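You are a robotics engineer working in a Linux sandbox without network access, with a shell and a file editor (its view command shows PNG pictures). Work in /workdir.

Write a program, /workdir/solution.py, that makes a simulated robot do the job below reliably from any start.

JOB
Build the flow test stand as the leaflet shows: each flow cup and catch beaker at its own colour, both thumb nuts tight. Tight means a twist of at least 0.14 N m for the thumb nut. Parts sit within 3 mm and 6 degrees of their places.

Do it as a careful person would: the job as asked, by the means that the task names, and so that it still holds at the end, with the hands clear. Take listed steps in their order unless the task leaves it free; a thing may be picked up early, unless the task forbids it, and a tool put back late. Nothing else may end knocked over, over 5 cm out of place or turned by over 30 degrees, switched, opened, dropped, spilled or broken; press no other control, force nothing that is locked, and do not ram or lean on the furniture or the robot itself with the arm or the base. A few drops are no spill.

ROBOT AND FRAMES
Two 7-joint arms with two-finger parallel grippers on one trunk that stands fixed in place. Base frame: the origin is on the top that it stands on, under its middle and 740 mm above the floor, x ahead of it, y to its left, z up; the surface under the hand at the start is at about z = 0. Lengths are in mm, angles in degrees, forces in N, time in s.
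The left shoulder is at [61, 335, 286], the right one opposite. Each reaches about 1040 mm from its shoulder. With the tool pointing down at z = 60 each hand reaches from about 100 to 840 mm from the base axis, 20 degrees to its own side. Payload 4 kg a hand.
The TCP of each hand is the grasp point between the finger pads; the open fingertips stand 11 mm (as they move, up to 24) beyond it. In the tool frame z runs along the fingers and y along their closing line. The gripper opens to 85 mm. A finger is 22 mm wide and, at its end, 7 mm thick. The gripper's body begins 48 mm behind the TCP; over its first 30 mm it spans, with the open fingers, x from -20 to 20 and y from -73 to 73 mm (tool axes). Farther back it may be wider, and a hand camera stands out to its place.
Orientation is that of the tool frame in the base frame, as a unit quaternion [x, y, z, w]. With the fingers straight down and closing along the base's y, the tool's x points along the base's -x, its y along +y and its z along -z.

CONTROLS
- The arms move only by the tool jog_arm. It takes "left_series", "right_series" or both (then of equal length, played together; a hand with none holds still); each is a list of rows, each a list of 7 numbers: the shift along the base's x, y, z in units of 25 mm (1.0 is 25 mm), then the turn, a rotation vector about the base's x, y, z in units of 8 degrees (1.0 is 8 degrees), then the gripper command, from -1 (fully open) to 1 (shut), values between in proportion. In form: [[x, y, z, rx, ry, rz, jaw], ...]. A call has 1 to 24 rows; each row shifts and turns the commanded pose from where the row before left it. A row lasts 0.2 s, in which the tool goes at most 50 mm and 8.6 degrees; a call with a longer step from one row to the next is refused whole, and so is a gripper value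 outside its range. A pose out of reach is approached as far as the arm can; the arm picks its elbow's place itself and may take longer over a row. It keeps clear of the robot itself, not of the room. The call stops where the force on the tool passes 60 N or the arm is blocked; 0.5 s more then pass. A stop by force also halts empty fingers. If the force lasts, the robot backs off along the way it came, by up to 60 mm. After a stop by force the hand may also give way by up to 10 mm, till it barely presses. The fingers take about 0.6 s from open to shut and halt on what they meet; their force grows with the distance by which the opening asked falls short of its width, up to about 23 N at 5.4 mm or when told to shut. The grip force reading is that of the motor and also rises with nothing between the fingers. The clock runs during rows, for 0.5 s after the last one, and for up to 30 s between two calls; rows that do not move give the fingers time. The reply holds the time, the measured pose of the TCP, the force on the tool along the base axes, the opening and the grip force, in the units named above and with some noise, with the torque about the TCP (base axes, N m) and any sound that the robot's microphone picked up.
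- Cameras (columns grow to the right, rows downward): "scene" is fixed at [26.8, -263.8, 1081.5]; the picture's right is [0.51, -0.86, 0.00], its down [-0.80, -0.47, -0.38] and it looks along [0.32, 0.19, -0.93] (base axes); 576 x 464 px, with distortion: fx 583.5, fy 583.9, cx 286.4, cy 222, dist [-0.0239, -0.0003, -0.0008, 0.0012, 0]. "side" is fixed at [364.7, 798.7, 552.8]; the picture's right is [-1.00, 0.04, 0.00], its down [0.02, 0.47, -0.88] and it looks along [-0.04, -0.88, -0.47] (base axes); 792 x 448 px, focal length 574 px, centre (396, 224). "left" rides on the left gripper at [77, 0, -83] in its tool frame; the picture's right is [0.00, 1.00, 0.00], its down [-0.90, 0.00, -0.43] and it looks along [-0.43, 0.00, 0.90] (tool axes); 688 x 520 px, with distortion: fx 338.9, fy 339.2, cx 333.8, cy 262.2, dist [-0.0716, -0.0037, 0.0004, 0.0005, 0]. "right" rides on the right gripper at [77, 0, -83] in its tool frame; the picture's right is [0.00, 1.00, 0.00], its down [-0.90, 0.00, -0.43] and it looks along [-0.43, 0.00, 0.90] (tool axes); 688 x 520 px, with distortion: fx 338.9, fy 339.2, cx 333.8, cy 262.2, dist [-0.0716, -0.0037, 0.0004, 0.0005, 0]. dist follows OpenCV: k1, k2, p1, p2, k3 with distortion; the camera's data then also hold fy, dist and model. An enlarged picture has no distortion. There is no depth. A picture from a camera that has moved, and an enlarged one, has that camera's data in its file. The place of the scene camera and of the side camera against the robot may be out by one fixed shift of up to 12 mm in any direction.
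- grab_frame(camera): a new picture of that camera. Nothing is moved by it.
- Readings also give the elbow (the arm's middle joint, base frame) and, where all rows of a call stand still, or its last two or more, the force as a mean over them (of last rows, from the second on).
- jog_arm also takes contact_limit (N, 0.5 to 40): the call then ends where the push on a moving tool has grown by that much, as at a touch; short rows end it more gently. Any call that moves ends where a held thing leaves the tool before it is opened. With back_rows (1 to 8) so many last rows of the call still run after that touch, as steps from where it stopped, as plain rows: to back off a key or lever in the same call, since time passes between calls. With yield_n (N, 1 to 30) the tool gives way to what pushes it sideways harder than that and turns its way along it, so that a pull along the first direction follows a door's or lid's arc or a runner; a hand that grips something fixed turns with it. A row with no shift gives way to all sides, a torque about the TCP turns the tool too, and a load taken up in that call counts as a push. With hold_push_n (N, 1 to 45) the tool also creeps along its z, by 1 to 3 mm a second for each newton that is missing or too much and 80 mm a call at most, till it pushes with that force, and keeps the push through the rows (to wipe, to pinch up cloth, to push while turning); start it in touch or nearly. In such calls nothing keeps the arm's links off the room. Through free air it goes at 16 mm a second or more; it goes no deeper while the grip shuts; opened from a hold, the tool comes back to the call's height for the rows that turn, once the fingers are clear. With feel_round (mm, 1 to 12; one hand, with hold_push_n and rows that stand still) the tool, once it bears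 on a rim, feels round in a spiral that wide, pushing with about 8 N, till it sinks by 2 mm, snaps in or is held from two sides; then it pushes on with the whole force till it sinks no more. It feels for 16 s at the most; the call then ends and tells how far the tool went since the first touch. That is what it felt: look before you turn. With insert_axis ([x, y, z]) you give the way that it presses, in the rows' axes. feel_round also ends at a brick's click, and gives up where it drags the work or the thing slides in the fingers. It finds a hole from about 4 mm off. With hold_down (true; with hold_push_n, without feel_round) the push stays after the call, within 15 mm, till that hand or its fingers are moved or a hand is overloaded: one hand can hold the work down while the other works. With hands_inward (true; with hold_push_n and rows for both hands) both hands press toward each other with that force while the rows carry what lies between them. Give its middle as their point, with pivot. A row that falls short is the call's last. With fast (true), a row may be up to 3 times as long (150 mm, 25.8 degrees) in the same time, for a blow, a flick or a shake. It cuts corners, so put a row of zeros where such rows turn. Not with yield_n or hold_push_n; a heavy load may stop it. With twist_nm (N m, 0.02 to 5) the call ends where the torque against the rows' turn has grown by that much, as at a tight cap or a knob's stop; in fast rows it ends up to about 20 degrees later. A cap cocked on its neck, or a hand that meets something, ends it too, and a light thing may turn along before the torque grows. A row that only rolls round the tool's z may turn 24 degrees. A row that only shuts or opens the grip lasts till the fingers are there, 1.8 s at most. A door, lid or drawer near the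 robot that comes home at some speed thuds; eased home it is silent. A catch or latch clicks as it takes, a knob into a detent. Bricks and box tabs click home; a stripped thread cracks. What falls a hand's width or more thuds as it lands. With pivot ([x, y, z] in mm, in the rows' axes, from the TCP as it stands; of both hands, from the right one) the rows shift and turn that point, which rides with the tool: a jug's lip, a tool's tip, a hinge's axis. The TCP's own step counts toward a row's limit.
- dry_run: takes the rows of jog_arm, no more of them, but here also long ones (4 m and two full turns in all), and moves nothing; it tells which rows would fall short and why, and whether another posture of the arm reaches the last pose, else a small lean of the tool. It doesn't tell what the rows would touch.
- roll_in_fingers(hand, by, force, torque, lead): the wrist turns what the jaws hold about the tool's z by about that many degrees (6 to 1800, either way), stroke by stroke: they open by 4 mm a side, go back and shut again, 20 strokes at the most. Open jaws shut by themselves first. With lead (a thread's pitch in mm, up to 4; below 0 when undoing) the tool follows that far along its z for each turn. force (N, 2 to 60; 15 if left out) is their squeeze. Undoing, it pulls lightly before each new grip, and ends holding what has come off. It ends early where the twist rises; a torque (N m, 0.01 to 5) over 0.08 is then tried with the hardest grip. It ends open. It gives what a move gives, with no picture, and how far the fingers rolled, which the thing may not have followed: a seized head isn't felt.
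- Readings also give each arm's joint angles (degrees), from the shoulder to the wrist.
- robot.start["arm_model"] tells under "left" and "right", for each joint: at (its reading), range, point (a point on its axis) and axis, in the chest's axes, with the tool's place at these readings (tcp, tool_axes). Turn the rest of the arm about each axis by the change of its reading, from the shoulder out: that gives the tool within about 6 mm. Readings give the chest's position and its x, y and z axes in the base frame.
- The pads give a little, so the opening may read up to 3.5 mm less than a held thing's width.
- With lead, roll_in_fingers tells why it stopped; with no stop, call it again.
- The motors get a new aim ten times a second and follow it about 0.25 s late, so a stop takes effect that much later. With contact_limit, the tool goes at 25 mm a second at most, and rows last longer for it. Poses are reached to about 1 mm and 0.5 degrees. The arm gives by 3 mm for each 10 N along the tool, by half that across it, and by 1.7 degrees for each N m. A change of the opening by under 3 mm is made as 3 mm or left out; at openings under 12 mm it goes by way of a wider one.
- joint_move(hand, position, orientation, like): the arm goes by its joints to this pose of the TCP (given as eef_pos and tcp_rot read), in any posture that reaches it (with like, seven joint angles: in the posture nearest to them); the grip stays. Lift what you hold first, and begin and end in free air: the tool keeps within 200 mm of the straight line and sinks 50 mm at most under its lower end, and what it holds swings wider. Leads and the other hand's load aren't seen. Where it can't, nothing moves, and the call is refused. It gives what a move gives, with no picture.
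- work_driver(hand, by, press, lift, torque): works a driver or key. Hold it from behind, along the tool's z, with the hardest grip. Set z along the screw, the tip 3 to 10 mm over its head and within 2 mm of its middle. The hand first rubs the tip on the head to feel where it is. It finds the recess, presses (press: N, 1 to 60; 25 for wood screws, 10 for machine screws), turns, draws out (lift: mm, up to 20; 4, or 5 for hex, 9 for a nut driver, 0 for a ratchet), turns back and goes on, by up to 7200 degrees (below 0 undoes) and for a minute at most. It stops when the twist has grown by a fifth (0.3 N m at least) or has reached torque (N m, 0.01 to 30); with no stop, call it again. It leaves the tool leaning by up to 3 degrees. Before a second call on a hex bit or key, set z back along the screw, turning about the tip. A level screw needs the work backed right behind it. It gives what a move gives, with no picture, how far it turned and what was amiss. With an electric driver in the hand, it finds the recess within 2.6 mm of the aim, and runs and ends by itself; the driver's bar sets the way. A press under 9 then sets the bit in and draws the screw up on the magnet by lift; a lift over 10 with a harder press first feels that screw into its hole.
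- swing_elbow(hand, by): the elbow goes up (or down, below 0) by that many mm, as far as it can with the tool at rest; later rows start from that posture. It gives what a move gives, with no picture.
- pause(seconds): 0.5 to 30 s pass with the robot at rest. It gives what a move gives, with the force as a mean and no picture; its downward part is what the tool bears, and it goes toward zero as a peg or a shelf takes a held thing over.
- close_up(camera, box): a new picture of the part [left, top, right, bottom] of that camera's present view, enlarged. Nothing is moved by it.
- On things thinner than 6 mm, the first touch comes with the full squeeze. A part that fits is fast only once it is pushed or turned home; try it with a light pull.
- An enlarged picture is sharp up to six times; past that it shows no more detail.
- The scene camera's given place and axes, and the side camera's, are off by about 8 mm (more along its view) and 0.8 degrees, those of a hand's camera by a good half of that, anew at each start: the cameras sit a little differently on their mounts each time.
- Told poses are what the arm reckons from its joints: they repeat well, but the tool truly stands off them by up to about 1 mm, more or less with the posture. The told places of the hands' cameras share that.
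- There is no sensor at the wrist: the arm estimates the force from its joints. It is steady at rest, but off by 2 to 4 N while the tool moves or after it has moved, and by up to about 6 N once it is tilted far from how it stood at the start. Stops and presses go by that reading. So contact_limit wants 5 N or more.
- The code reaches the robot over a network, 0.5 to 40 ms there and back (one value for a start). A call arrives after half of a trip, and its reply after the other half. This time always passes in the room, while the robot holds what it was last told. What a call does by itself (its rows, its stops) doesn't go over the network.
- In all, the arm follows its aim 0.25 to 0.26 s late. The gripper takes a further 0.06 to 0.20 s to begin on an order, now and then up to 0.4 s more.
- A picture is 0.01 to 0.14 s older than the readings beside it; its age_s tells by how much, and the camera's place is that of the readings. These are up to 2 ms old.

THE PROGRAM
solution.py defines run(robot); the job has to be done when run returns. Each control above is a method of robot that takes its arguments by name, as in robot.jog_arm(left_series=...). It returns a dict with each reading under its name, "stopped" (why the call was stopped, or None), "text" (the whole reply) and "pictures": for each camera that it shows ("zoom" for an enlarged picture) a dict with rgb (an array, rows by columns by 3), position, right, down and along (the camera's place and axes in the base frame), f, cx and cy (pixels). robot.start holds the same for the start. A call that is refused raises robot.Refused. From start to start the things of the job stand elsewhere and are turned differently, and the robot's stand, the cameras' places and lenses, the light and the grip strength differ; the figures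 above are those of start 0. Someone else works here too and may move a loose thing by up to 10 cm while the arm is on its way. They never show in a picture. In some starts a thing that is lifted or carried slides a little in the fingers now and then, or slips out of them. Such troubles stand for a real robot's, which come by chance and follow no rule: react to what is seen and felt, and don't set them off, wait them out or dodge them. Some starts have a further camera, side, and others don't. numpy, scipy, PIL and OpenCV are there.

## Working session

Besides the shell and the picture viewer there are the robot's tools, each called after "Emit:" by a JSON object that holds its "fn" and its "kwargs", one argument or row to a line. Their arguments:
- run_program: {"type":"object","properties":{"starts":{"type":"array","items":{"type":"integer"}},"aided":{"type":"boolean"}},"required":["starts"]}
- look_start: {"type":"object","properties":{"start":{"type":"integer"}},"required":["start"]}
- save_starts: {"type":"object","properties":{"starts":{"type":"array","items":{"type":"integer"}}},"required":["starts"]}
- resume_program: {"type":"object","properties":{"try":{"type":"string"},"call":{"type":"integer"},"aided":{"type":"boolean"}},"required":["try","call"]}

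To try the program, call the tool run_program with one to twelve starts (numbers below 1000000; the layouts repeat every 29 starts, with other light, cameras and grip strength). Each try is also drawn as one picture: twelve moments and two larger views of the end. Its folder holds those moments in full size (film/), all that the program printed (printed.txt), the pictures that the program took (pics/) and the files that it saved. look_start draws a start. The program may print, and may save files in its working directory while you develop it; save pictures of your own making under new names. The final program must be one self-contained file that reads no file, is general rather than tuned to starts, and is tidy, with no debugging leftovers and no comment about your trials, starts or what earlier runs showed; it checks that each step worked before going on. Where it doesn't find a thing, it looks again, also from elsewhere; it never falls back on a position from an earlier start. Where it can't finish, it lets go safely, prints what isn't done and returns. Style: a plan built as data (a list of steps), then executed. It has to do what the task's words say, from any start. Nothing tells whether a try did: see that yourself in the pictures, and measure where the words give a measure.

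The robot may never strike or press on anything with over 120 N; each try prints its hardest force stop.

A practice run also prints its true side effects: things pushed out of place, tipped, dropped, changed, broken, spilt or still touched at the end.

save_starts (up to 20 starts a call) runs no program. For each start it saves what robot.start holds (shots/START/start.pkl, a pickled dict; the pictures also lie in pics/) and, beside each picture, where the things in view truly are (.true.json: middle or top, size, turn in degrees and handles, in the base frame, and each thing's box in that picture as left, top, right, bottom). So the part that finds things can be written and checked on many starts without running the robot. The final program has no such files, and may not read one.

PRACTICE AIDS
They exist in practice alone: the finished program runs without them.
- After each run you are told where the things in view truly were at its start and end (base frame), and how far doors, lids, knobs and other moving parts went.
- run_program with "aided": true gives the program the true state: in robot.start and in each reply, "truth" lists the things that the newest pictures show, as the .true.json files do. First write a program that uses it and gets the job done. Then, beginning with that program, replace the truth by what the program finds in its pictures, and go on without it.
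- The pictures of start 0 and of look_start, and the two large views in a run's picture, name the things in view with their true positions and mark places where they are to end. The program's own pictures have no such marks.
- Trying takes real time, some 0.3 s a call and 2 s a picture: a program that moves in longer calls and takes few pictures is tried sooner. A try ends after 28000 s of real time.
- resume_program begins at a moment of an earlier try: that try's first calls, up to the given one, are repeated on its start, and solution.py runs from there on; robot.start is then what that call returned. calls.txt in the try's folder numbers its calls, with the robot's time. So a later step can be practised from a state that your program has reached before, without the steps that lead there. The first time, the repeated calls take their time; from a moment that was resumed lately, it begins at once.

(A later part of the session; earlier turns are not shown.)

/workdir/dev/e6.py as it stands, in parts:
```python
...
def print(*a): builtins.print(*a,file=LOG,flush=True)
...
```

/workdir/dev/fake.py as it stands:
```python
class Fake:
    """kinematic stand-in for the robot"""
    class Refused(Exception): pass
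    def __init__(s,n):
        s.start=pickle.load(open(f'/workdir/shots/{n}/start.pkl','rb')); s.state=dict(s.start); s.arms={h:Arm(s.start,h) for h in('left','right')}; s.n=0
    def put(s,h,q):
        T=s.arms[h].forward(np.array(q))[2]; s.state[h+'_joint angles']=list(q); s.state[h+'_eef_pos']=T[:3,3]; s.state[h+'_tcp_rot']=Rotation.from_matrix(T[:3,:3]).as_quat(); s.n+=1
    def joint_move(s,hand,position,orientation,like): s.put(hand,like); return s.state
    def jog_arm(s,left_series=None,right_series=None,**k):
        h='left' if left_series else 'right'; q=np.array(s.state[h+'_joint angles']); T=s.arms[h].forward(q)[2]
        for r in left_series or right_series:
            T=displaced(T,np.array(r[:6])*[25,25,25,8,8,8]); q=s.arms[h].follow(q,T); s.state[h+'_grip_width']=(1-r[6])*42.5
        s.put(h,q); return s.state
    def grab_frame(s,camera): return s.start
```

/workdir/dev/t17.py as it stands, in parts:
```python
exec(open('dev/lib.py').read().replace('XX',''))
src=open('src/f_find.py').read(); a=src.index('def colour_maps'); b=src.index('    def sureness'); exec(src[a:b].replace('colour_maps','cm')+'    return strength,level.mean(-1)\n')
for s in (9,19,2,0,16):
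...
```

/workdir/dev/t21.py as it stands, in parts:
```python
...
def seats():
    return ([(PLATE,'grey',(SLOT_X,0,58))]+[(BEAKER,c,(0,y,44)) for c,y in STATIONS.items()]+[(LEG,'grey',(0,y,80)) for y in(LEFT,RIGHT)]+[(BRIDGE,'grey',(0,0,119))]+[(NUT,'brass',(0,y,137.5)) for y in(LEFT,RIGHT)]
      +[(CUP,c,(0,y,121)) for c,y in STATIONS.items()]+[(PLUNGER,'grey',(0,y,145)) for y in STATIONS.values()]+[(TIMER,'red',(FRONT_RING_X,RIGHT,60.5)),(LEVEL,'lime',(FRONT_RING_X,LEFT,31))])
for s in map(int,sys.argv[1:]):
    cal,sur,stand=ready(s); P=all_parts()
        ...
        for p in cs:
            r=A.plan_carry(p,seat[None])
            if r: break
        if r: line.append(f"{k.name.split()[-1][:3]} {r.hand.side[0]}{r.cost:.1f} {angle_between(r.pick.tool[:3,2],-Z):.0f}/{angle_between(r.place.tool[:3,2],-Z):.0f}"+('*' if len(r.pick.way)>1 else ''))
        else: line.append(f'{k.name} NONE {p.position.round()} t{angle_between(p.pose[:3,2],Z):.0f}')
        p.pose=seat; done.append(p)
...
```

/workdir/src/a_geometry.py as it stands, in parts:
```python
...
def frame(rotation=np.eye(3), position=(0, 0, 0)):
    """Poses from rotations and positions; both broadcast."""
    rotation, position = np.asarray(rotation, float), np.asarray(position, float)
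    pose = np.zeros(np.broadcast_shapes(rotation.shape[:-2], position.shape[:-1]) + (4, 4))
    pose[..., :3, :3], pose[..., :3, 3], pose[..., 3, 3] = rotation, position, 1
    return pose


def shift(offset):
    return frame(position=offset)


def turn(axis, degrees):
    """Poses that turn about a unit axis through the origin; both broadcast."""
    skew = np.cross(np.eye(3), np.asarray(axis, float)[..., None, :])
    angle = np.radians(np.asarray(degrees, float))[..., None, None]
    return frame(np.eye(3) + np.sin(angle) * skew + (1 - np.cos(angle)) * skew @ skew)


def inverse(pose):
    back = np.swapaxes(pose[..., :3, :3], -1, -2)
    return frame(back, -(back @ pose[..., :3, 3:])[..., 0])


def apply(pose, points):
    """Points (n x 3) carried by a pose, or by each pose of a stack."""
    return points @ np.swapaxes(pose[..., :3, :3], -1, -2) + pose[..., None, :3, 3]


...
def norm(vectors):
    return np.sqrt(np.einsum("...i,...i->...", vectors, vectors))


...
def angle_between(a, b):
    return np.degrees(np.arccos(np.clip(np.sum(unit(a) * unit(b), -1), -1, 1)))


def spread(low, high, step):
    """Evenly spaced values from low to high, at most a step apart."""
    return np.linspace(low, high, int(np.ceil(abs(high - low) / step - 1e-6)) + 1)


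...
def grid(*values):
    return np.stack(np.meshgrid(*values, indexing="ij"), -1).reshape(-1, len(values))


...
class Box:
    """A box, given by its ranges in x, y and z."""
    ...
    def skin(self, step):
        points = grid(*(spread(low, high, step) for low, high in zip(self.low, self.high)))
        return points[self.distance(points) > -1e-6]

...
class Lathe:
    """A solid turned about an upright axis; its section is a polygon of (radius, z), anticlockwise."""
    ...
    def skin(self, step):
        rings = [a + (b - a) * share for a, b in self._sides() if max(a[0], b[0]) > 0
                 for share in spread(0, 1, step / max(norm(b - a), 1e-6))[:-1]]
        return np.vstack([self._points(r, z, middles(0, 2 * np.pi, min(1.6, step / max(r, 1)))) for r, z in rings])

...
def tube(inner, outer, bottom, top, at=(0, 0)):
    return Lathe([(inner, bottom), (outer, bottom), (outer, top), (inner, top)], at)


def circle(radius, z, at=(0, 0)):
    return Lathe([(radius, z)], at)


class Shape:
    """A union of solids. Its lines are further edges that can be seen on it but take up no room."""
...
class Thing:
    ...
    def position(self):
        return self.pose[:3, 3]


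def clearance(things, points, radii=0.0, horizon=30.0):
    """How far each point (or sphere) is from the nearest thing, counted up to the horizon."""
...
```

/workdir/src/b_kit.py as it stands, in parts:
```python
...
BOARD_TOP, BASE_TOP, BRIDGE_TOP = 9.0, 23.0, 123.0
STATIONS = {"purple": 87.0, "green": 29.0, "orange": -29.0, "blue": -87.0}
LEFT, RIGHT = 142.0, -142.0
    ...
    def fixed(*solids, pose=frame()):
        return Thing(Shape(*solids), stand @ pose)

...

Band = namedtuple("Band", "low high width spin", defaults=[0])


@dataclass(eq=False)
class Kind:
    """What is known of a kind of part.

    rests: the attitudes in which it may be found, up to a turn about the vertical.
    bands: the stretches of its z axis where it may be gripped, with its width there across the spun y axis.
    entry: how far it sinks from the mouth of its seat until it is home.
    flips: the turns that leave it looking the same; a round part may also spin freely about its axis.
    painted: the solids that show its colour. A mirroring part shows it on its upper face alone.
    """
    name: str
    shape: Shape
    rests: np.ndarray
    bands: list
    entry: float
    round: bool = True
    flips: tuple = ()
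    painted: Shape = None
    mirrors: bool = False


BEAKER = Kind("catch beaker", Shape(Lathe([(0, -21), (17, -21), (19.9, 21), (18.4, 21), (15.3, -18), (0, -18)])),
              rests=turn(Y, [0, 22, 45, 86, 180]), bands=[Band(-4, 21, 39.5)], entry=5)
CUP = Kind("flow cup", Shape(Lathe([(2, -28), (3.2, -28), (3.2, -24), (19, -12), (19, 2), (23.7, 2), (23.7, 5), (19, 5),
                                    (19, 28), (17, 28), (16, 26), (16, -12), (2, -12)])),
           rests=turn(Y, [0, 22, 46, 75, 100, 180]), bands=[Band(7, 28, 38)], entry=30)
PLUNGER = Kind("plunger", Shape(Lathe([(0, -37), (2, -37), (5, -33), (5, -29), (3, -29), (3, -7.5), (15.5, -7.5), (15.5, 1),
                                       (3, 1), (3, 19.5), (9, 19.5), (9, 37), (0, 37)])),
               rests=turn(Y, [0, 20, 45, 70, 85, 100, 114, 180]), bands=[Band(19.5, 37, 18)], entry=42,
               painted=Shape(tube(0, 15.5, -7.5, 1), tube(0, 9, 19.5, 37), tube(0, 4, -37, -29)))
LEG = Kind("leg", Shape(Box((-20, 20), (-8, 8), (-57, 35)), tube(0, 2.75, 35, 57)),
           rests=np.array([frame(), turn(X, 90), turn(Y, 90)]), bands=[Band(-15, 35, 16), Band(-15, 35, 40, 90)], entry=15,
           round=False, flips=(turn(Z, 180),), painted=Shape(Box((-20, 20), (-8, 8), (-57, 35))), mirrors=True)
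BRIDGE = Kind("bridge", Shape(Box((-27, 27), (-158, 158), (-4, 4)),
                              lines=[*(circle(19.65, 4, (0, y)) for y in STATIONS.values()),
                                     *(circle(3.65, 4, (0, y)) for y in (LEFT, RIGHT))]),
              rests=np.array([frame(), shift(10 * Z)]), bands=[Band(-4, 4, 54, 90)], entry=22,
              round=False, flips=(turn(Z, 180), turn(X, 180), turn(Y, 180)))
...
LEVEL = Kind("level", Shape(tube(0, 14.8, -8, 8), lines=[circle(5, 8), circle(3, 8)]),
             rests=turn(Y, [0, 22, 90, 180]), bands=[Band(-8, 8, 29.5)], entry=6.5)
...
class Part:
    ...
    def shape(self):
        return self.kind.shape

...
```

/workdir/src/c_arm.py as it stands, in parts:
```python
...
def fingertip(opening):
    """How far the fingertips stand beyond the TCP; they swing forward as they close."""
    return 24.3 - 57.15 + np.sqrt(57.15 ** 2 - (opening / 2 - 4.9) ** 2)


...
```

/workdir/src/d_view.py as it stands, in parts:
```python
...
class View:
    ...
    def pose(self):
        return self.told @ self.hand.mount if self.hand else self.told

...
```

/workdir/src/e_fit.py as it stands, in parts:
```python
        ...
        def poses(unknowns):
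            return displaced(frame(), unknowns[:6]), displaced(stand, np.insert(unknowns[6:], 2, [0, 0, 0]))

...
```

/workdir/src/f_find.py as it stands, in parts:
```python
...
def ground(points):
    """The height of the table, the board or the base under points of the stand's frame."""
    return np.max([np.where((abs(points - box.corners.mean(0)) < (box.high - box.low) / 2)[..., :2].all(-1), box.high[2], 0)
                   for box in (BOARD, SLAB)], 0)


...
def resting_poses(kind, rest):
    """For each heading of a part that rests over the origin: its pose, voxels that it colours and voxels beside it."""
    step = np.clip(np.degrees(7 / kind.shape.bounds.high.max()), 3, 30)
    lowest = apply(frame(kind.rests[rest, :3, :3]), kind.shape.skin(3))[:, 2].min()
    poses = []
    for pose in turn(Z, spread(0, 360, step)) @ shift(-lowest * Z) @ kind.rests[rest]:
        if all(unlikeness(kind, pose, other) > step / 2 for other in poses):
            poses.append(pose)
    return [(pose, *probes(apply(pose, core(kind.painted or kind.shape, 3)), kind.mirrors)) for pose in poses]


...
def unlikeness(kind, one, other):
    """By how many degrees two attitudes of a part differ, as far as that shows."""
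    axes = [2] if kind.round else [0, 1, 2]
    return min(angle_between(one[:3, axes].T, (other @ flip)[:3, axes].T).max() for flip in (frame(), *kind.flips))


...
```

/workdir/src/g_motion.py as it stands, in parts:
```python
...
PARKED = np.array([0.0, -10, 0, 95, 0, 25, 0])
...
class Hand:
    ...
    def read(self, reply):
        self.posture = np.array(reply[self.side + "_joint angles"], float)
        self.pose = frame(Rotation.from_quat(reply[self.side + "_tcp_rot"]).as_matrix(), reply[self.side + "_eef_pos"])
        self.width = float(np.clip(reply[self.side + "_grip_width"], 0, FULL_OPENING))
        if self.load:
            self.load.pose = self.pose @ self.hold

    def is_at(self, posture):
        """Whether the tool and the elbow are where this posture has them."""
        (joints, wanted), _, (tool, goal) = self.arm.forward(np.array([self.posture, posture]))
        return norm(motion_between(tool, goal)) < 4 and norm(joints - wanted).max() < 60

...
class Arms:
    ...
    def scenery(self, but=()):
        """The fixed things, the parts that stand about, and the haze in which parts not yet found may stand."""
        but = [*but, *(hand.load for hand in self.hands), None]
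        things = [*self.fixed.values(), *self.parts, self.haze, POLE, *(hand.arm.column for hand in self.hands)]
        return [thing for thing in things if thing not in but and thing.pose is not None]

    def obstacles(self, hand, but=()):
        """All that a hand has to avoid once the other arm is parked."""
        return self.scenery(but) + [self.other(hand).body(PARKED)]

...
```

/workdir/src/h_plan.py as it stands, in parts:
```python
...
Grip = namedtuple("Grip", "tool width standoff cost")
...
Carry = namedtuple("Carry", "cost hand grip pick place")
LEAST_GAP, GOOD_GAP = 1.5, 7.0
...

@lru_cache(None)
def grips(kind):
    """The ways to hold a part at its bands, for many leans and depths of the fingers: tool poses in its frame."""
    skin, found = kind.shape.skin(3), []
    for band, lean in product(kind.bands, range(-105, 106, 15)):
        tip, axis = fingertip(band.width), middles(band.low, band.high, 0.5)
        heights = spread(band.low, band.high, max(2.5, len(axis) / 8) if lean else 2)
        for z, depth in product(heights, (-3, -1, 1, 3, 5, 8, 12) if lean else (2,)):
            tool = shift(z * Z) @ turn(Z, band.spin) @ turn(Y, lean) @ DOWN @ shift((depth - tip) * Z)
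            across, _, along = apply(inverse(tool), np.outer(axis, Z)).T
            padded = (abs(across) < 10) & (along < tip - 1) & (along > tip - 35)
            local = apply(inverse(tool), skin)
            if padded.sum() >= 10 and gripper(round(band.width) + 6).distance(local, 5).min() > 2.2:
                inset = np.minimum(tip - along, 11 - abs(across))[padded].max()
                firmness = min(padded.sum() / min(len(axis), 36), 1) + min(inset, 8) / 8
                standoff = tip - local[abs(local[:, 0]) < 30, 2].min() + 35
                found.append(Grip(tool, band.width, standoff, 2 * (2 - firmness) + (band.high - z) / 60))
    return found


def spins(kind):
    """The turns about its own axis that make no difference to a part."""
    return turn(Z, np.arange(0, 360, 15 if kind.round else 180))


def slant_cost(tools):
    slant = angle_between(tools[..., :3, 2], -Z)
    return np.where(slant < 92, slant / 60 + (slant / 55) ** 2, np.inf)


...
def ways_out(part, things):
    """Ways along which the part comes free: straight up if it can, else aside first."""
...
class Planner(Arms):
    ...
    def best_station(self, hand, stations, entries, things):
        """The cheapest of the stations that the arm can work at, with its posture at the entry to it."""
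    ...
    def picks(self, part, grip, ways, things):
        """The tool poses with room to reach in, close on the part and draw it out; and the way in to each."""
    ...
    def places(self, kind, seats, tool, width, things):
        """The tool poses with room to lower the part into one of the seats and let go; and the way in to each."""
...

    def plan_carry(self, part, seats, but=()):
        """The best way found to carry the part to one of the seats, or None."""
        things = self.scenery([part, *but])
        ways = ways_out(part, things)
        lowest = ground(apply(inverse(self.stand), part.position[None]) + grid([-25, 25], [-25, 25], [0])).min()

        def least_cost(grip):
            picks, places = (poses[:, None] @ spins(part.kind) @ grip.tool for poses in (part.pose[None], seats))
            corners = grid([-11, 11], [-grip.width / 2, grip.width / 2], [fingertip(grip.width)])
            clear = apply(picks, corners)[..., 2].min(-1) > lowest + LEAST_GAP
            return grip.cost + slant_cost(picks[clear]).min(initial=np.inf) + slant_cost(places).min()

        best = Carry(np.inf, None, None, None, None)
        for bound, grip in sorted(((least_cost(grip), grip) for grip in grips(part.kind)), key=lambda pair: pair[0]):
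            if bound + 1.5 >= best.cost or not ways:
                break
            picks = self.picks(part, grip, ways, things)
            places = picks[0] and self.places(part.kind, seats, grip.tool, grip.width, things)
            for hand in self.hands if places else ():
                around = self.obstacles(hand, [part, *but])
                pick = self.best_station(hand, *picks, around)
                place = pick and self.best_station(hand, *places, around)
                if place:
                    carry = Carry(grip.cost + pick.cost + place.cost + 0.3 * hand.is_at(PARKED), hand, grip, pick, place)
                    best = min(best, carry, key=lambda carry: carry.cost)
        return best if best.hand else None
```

```bash
cd /workdir && cat >> dev/t21.py <<'EOF'
EOF
python3 - <<'EOF'
s=open('/workdir/dev/t21.py').read()
s=s.replace("        else: line.append(f'{k.name} NONE","        elif os.environ.get('WHY'): why(A,p,seat[None])\n        else: line.append(f'{k.name} NONE")
s=s.replace("for s in map(int","""def why(A,p,seats):
    things=A.scenery([p]); ways=ways_out(p,things); print(p.kind.name,p.position.round(),'axis',p.pose[:3,2],'ways',len(ways),'seat',seats[0,:3,3])
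    if not ways: return
    T={}
    for g in grips(p.kind):
        lean=int(round(angle_between(g.tool[:3,2],-Z)))*int(np.sign(g.tool[0,2]+1e-6)); pk=A.picks(p,g,ways,things); r=T.setdefault(lean,np.zeros(6,int))
        pl=A.places(p.kind,seats,g.tool,g.width,things) if (pk[0] or p.kind is LEVEL) else ([],[]); r[:2]+=[bool(pk[0]),bool(pl[0])]
        if pk[0] and pl[0] and r[1]<6:
            for i,h in enumerate(A.hands): o=A.obstacles(h,[p]); r[2+2*i:4+2*i]+=[A.best_station(h,*pk,o) is not None,A.best_station(h,*pl,o) is not None]
    print('   ',{k:v.tolist() for k,v in T.items() if v.any()})
for s in map(int""")
open('/workdir/dev/t21.py','w').write(s)
EOF
(WHY=1 python3 dev/t21.py 3 16 & WHY=1 python3 dev/t21.py 9; wait) | grep -v '|'
```

```text
catch beaker [ 125. -260.   19.] axis [-0.98  0.2   0.05] ways 1 seat [298.77 -61.81  44.  ]
    {105: [2, 0, 0, 0, 0, 0], -105: [2, 0, 0, 0, 0, 0]}
leg [ 372. -604.    8.] axis [-0.3  -0.95 -0.  ] ways 1 seat [ 298.74 -232.81   80.  ]
    {105: [16, 0, 0, 0, 0, 0], 90: [14, 4, 2, 2, 0, 0]}
level [ 82. 214.   8.] axis [0. 0. 1.] ways 1 seat [234.38  51.19  31.  ]
    {45: [3, 0, 0, 0, 0, 0], 30: [5, 0, 0, 0, 0, 0], 15: [9, 0, 0, 0, 0, 0], 0: [5, 0, 0, 0, 0, 0], -15: [9, 0, 0, 0, 0, 0], -30: [5, 0, 0, 0, 0, 0], -45: [3, 0, 0, 0, 0, 0], -60: [2, 0, 0, 0, 0, 0]}
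leg [ 549. -511.    8.] axis [ 0.7  -0.71 -0.  ] ways 1 seat [ 347.44 -132.39   80.  ]
    {105: [18, 0, 0, 0, 0, 0], 90: [14, 4, 2, 2, 0, 0], 75: [2, 0, 0, 0, 0, 0]}
plunger [537. 336.  25.] axis [-0.82  0.56 -0.13] ways 1 seat [347.43 -19.39 145.  ]
    {105: [3, 0, 0, 0, 0, 0], 90: [2, 2, 0, 0, 2, 0], -90: [3, 3, 0, 0, 3, 0], -105: [3, 0, 0, 0, 0, 0]}
plunger [324. 351.  25.] axis [-0.6  -0.78 -0.16] ways 1 seat [347.44 -77.39 145.  ]
    {}
level [280. 207.  17.] axis [ 0. -0.  1.] ways 1 seat [283.01 151.6   31.  ]
    {15: [10, 0, 0, 0, 0, 0], 0: [5, 0, 0, 0, 0, 0], -15: [9, 0, 0, 0, 0, 0]}
leg [ 621. -245.   20.] axis [0.99 0.11 0.  ] ways 1 seat [347.86 153.69  80.  ]
    {}
plunger [453. 337.  25.] axis [-0.66  0.73 -0.16] ways 1 seat [347.94 -75.31 145.  ]
    {105: [1, 0, 0, 0, 0, 0], -105: [1, 0, 0, 0, 0, 0]}
level [214. 293.  17.] axis [0. 0. 1.] ways 1 seat [283.46 153.67  31.  ]
    {45: [3, 0, 0, 0, 0, 0], 30: [5, 0, 0, 0, 0, 0], 15: [10, 0, 0, 0, 0, 0], 0: [5, 0, 0, 0, 0, 0], -15: [10, 0, 0, 0, 0, 0], -30: [5, 0, 0, 0, 0, 0], -45: [3, 0, 0, 0, 0, 0], -60: [2, 0, 0, 0, 0, 0]}
```

```bash
cd /workdir && python3 - <<'EOF'
s=open('src/b_kit.py').read()
a=s.index('Band = namedtuple'); b=s.index('@dataclass(eq=False)\nclass Part')
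s=s[:a]+'''Band = namedtuple("Band", "low high width spin", defaults=[0])


@dataclass(eq=False)
class Kind:
    """What is known of a kind of part.

    rests: the attitudes in which it may be found, up to a turn about the vertical; it is safe in the first few.
    bands: the stretches of its z axis where it may be gripped, with its width there along the spun y axis.
    entry: how far it is lowered from the mouth of its seat; it is let go when it is still short of home by so much.
    flips: the turns that leave it looking the same; a round part may also spin freely about its axis.
    painted: the solids that show its colour. A mirroring part shows it on its upper face alone.
    """
    name: str
    shape: Shape
    rests: np.ndarray
    safe_rests: int
    bands: list
    entry: float
    short: float = 0.0
    round: bool = True
    flips: tuple = ()
    painted: Shape = None
    mirrors: bool = False


BOX_FLIPS = (turn(Z, 180), turn(X, 180), turn(Y, 180))
BEAKER = Kind("catch beaker", Shape(Lathe([(0, -21), (17, -21), (19.9, 21), (18.4, 21), (15.3, -18), (0, -18)])),
              rests=turn(Y, [0, 86, 22, 45, 180]), safe_rests=2, bands=[Band(-4, 21, 39.5), Band(-21, -4, 36.5)], entry=5)
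CUP = Kind("flow cup", Shape(Lathe([(2, -28), (3.2, -28), (3.2, -24), (19, -12), (19, 2), (23.7, 2), (23.7, 5), (19, 5),
                                    (19, 28), (17, 28), (16, 26), (16, -12), (2, -12)])),
           rests=turn(Y, [45, 100, 0, 22, 75, 180]), safe_rests=2, bands=[Band(7, 28, 38), Band(-12, 0, 38)], entry=30)
PLUNGER = Kind("plunger", Shape(Lathe([(0, -37), (2, -37), (5, -33), (5, -29), (3, -29), (3, -7.5), (15.5, -7.5), (15.5, 1),
                                       (3, 1), (3, 19.5), (9, 19.5), (9, 37), (0, 37)])),
               rests=turn(Y, [99, 0, 20, 45, 70, 85, 114, 180]), safe_rests=1,
               bands=[Band(19.5, 37, 18), Band(-7.5, 1, 31)], entry=42,
               painted=Shape(tube(0, 15.5, -7.5, 1), tube(0, 9, 19.5, 37), tube(0, 4, -37, -29)))
LEG = Kind("leg", Shape(Box((-20, 20), (-8, 8), (-57, 35)), tube(0, 2.75, 35, 57)),
           rests=np.array([frame(), turn(X, 90), turn(Y, 90)]), safe_rests=3,
           bands=[Band(-57, 35, 16), Band(-57, 35, 40, 90)], entry=15,
           round=False, flips=(turn(Z, 180),), painted=Shape(Box((-20, 20), (-8, 8), (-57, 35))), mirrors=True)
BRIDGE = Kind("bridge", Shape(Box((-27, 27), (-158, 158), (-4, 4)),
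                              lines=[*(circle(19.65, 4, (0, y)) for y in STATIONS.values()),
                                     *(circle(3.65, 4, (0, y)) for y in (LEFT, RIGHT))]),
              rests=np.array([frame(), shift(10 * Z)]), safe_rests=1, bands=[Band(-4, 4, 54, 90)], entry=22,
              round=False, flips=BOX_FLIPS)
PLATE = Kind("ruled plate", Shape(Box((-1.5, 1.5), (-99.5, 99.5), (-35, 35))),
             rests=turn(Y, [0, 90]), safe_rests=0, bands=[Band(10, 35, 3, 90)], entry=15, round=False, flips=BOX_FLIPS)
NUT = Kind("thumb nut", Shape(Lathe([(3.2, -7.5), (6.5, -7.5), (6.5, -2), (13.3, -2), (13.3, 7.5), (3.2, 7.5)])),
           rests=turn(Y, [0, 90, 22, 180]), safe_rests=2, bands=[Band(-2, 7.5, 26.5)], entry=7, short=7)
LEVEL = Kind("level", Shape(tube(0, 14.8, -8, 8), lines=[circle(5, 8), circle(3, 8)]),
             rests=turn(Y, [0, 90, 22, 180]), safe_rests=2, bands=[Band(-8, 8, 29.5)], entry=3.5, short=3)
TIMER = Kind("sand timer", Shape(tube(0, 13, -37.5, -28.5), tube(0, 11.8, -28.5, 28.5), tube(0, 13, 28.5, 37.5)),
             rests=turn(Y, [0, 90, 20, 80]), safe_rests=2, bands=[Band(28.5, 37.5, 26), Band(-26, 26, 23.6)], entry=6.5,
             flips=(turn(X, 180),), painted=Shape(tube(0, 13, -37.5, -28.5), tube(0, 13, 28.5, 37.5)))


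'''+s[b:]
open('src/b_kit.py','w').write(s)

s=open('src/f_find.py').read()
s=s.replace('''    lowest = apply(frame(kind.rests[rest, :3, :3]), kind.shape.skin(3))[:, 2].min()
''','')
s=s.replace("turn(Z, spread(0, 360, step)) @ shift(-lowest * Z) @ kind.rests[rest]:","turn(Z, spread(0, 360, step)) @ set_down(kind, rest):")
s=s.replace('''@lru_cache(None)
def resting_poses''','''def set_down(kind, rest):
    """The pose of a part that rests on the plane z = 0 with its middle over the origin."""
    return shift(-apply(frame(kind.rests[rest, :3, :3]), kind.shape.skin(3))[:, 2].min() * Z) @ kind.rests[rest]


@lru_cache(None)
def resting_poses''')
open('src/f_find.py','w').write(s)

s=open('src/h_plan.py').read()
s=s.replace("range(-105, 106, 15)","range(-165, 181, 15)")
s=s.replace("max(2.5, len(axis) / 8) if lean else 2)","max(2.5, len(axis) / 14) if lean % 180 else 2)").replace("(-3, -1, 1, 3, 5, 8, 12) if lean else (2,)","(-3, -1, 1, 3, 5, 8, 12) if lean % 180 else (2,)")
s=s.replace("found.append(Grip(tool, band.width, standoff, 2 * (2 - firmness) + (band.high - z) / 60))","found.append(Grip(tool, band.width, standoff, 2 * (2 - firmness) + (band.high - z) / 80))")
a=s.index('    def plan_carry')
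s=s[:a]+'''    def plan_carry(self, part, seats):
        """The best way found to carry the part to one of the seats, or None."""
        things, options = self.scenery([part]), grips(part.kind)
        ways = ways_out(part, things)
        spun = spins(part.kind) @ np.array([grip.tool for grip in options])[:, None]
        corners = np.array([grid([-11, 11], [-grip.width / 2, grip.width / 2], [fingertip(grip.width)]) for grip in options])

        def least_cost(poses):
            tools = poses[:, None, None] @ spun
            tips = apply(inverse(self.stand) @ tools, corners[:, None])
            return np.where((tips[..., 2] > ground(tips) + LEAST_GAP).all(-1), slant_cost(tools), np.inf).min((0, 2))

        bounds = least_cost(part.pose[None]) + least_cost(seats) + [grip.cost for grip in options]
        best = Carry(np.inf, None, None, None, None)
        for index in np.argsort(bounds)[:300 if ways else 0]:
            if bounds[index] + 1.5 >= best.cost:
                break
            grip = options[index]
            picks = self.picks(part, grip, ways, things)
            places = picks[0] and self.places(part.kind, seats, grip.tool, grip.width, things)
            for hand in self.hands if places else ():
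                around = self.obstacles(hand, [part])
                pick = self.best_station(hand, *picks, around)
                place = pick and self.best_station(hand, *places, around)
                if place:
                    carry = Carry(grip.cost + pick.cost + place.cost + 0.3 * hand.is_at(PARKED), hand, grip, pick, place)
                    best = min(best, carry, key=lambda carry: carry.cost)
        return best if best.hand else None

    def free_spots(self, part, near):
        """Places on flat ground with room around them for the part, the nearest to a point first."""
        reach = norm(part.shape.bounds.high[1:])
        spots = grid(spread(-300, 300, 20), spread(-500, 500, 20), [0.0])
        heights = ground(spots[:, None] + grid([-reach, 0, reach], [-reach, 0, reach], [0]))
        spots[:, 2] = heights.max(1)
        spots = apply(self.stand, spots[(np.ptp(heights, axis=1) == 0) & (spots[:, 2] < BASE_TOP)])
        things = self.scenery([part, self.fixed["table"], self.fixed["board"]])
        room = clearance(things, spots[:, None] + np.outer([10, 80, 150], Z), 0, reach + 60).min(1) - reach
        merit = np.where((room > 15) & (norm(spots - part.position) > 60), 4 * room - norm(spots - near), -np.inf)
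        while np.isfinite(merit).any():
            spot = spots[merit.argmax()]
            merit[norm(spots - spot) < 90] = -np.inf
            yield spot

    def plan_relay(self, part, seat):
        """A carry to a free spot from which the part can be taken on to its seat, or at least is better placed."""
        origin, makeshift = part.pose, None
        for spot, rest in product(islice(self.free_spots(part, seat[:3, 3]), 5), range(part.kind.safe_rests)):
            stops = shift(spot) @ turn(Z, np.arange(0, 360, 45)) @ set_down(part.kind, rest)
            for _ in range(3):
                carry = self.plan_carry(part, stops)
                if not carry:
                    break
                part.pose = carry.place.tool @ inverse(carry.grip.tool)
                onward, stop, part.pose = self.plan_carry(part, seat[None]), part.pose, origin
                if onward:
                    return carry
                if not makeshift or stop[2, 2] > makeshift[0] + 0.1:
                    makeshift = stop[2, 2], carry
                stops = stops[[unlikeness(part.kind, stop, other) > 50 for other in stops]]
        return makeshift and makeshift[1]
'''
open('src/h_plan.py','w').write(s)
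s=open('dev/t21.py').read()
s=s.replace("(0,y,137.5)","(0,y,130.5)").replace("r=A.plan_carry(p,seat[None])","r=A.plan_carry(p,shift(k.short*Z)@seat[None])")
s=s.replace("        if r: line.append(","""        if not r:
            t1=time.time(); q=A.plan_relay(p,shift(k.short*Z)@seat)
            if q:
                p.pose=q.place.tool@inverse(q.grip.tool); line.append(f"RELAY {time.time()-t1:.0f}s {q.hand.side[0]}{q.cost:.1f} {angle_between(q.pick.tool[:3,2],-Z):.0f}/{angle_between(q.place.tool[:3,2],-Z):.0f} to {apply(inverse(stand),p.position[None])[0].round()} t{angle_between(p.pose[:3,2],Z):.0f}"); r=A.plan_carry(p,shift(k.short*Z)@seat[None])
        if r: line.append(""")
open('dev/t21.py','w').write(s)
EOF
python3 dev/t21.py; (python3 dev/t21.py 0 1 2 3 4 & python3 dev/t21.py 9 11 16 18 19; wait) | sed -E 's/ \| [a-z]{3} [lr][0-3]\.[0-9] [0-9]+\/[0-9]+//g'
```

```text
catch beaker 1644 0.6 tipz [[0.   0.   1.69]] 0.22 54.30769230769231
flow cup 349 0.5 tipz [[0.   0.   8.82]] 0.21 54.18181818181819
plunger 1149 0.5 tipz [[ 0.   0.  -9.5]] 0.11 81.5
leg 1890 0.7 tipz [[ 0.  0. 15.]] 0.22 77.0
bridge 338 0.2 tipz [[ 0.  0. -6.]] 0.1 45.0
ruled plate 392 0.4 tipz [[ 0.    0.   15.69]] 0.22 54.30769230769231
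thumb nut 493 0.2 tipz [[ 0.  0. -4.]] 0.12 46.5
level 895 0.3 tipz [[  0.   0. -10.]] 0.2 53.0
sand timer 835 0.5 tipz [[ 0.   0.  26.5]] 0.11 46.0
0 10s pla r0.4 0/0 | leg r7.2 0/90 | plu l6.1 24/75 | RELAY 1s l0.6 16/6 to [-200.  -80.   15.] t99 | plu l5.4 54/45
1 9s pla r1.2 0/0 | cup r4.8 1/75 | plu l5.6 41/60 | plu l6.5 55/45 | lev r4.2 15/15
9 19s pla r0.9 0/0 | RELAY 1s l2.3 23/19 to [-180.  -40.   18.] t86 | bea l4.2 41/45 | RELAY 6s r6.5 30/30 to [ -60. -260.   17.] t90 | leg r6.8 45/45 | plu l4.8 68/30 | plu l4.8 54/45 | plu r6.1 39/60
11 15s pla r0.8 0/0 | plu l6.1 69/30 | plu l4.9 54/45 | RELAY 8s l0.7 6/6 to [ -80. -280.   24.] t99 | plu r5.5 24/75
2 24s pla r1.5 0/0 | plu r5.4 8/90 | RELAY 13s l5.2 30/6 to [-200. -120.   15.] t99 | plu l6.3 24/75
16 22s pla r0.8 0/0 | RELAY 1s r2.9 15/15 to [-220.  140.   20.] t90 | leg r4.5 45/45 | leg r5.9 0/90 | cup r4.6 35/60 | plu l7.0 24/90 | plu r7.2 54/45 | plu l4.9 42/60 | RELAY 6s l4.0 16/6 to [ -80. -280.   24.] t99 | plu r5.8 24/75
3 29s pla r0.8 0/0 | RELAY 6s l7.1 45/45 to [-220. -180.    8.] t90 | leg l5.8 30/60 | plu r5.1 24/75 | RELAY 2s r2.5 6/6 to [-200.  120.   15.] t99 | plu r5.4 54/45 | RELAY 1s l0.4 7/6 to [-200. -140.   15.] t99 | plu l5.2 54/45 | plunger NONE [324. 351.  25.] t99
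18 18s pla r1.9 0/0 | plu r7.4 9/90 | plu l4.5 41/60 | plu l4.7 54/45 | plunger NONE [229. 255.  24.] t98 | lev l4.6 31/0
4 9s pla r0.4 0/0 | leg missing | plu l4.8 69/30 | plu l5.4 39/60 | plu r7.1 24/75 | plu l6.9 54/45*
19 9s pla r3.3 0/0 | plu l5.5 40/60 | plu l7.1 23/75
```

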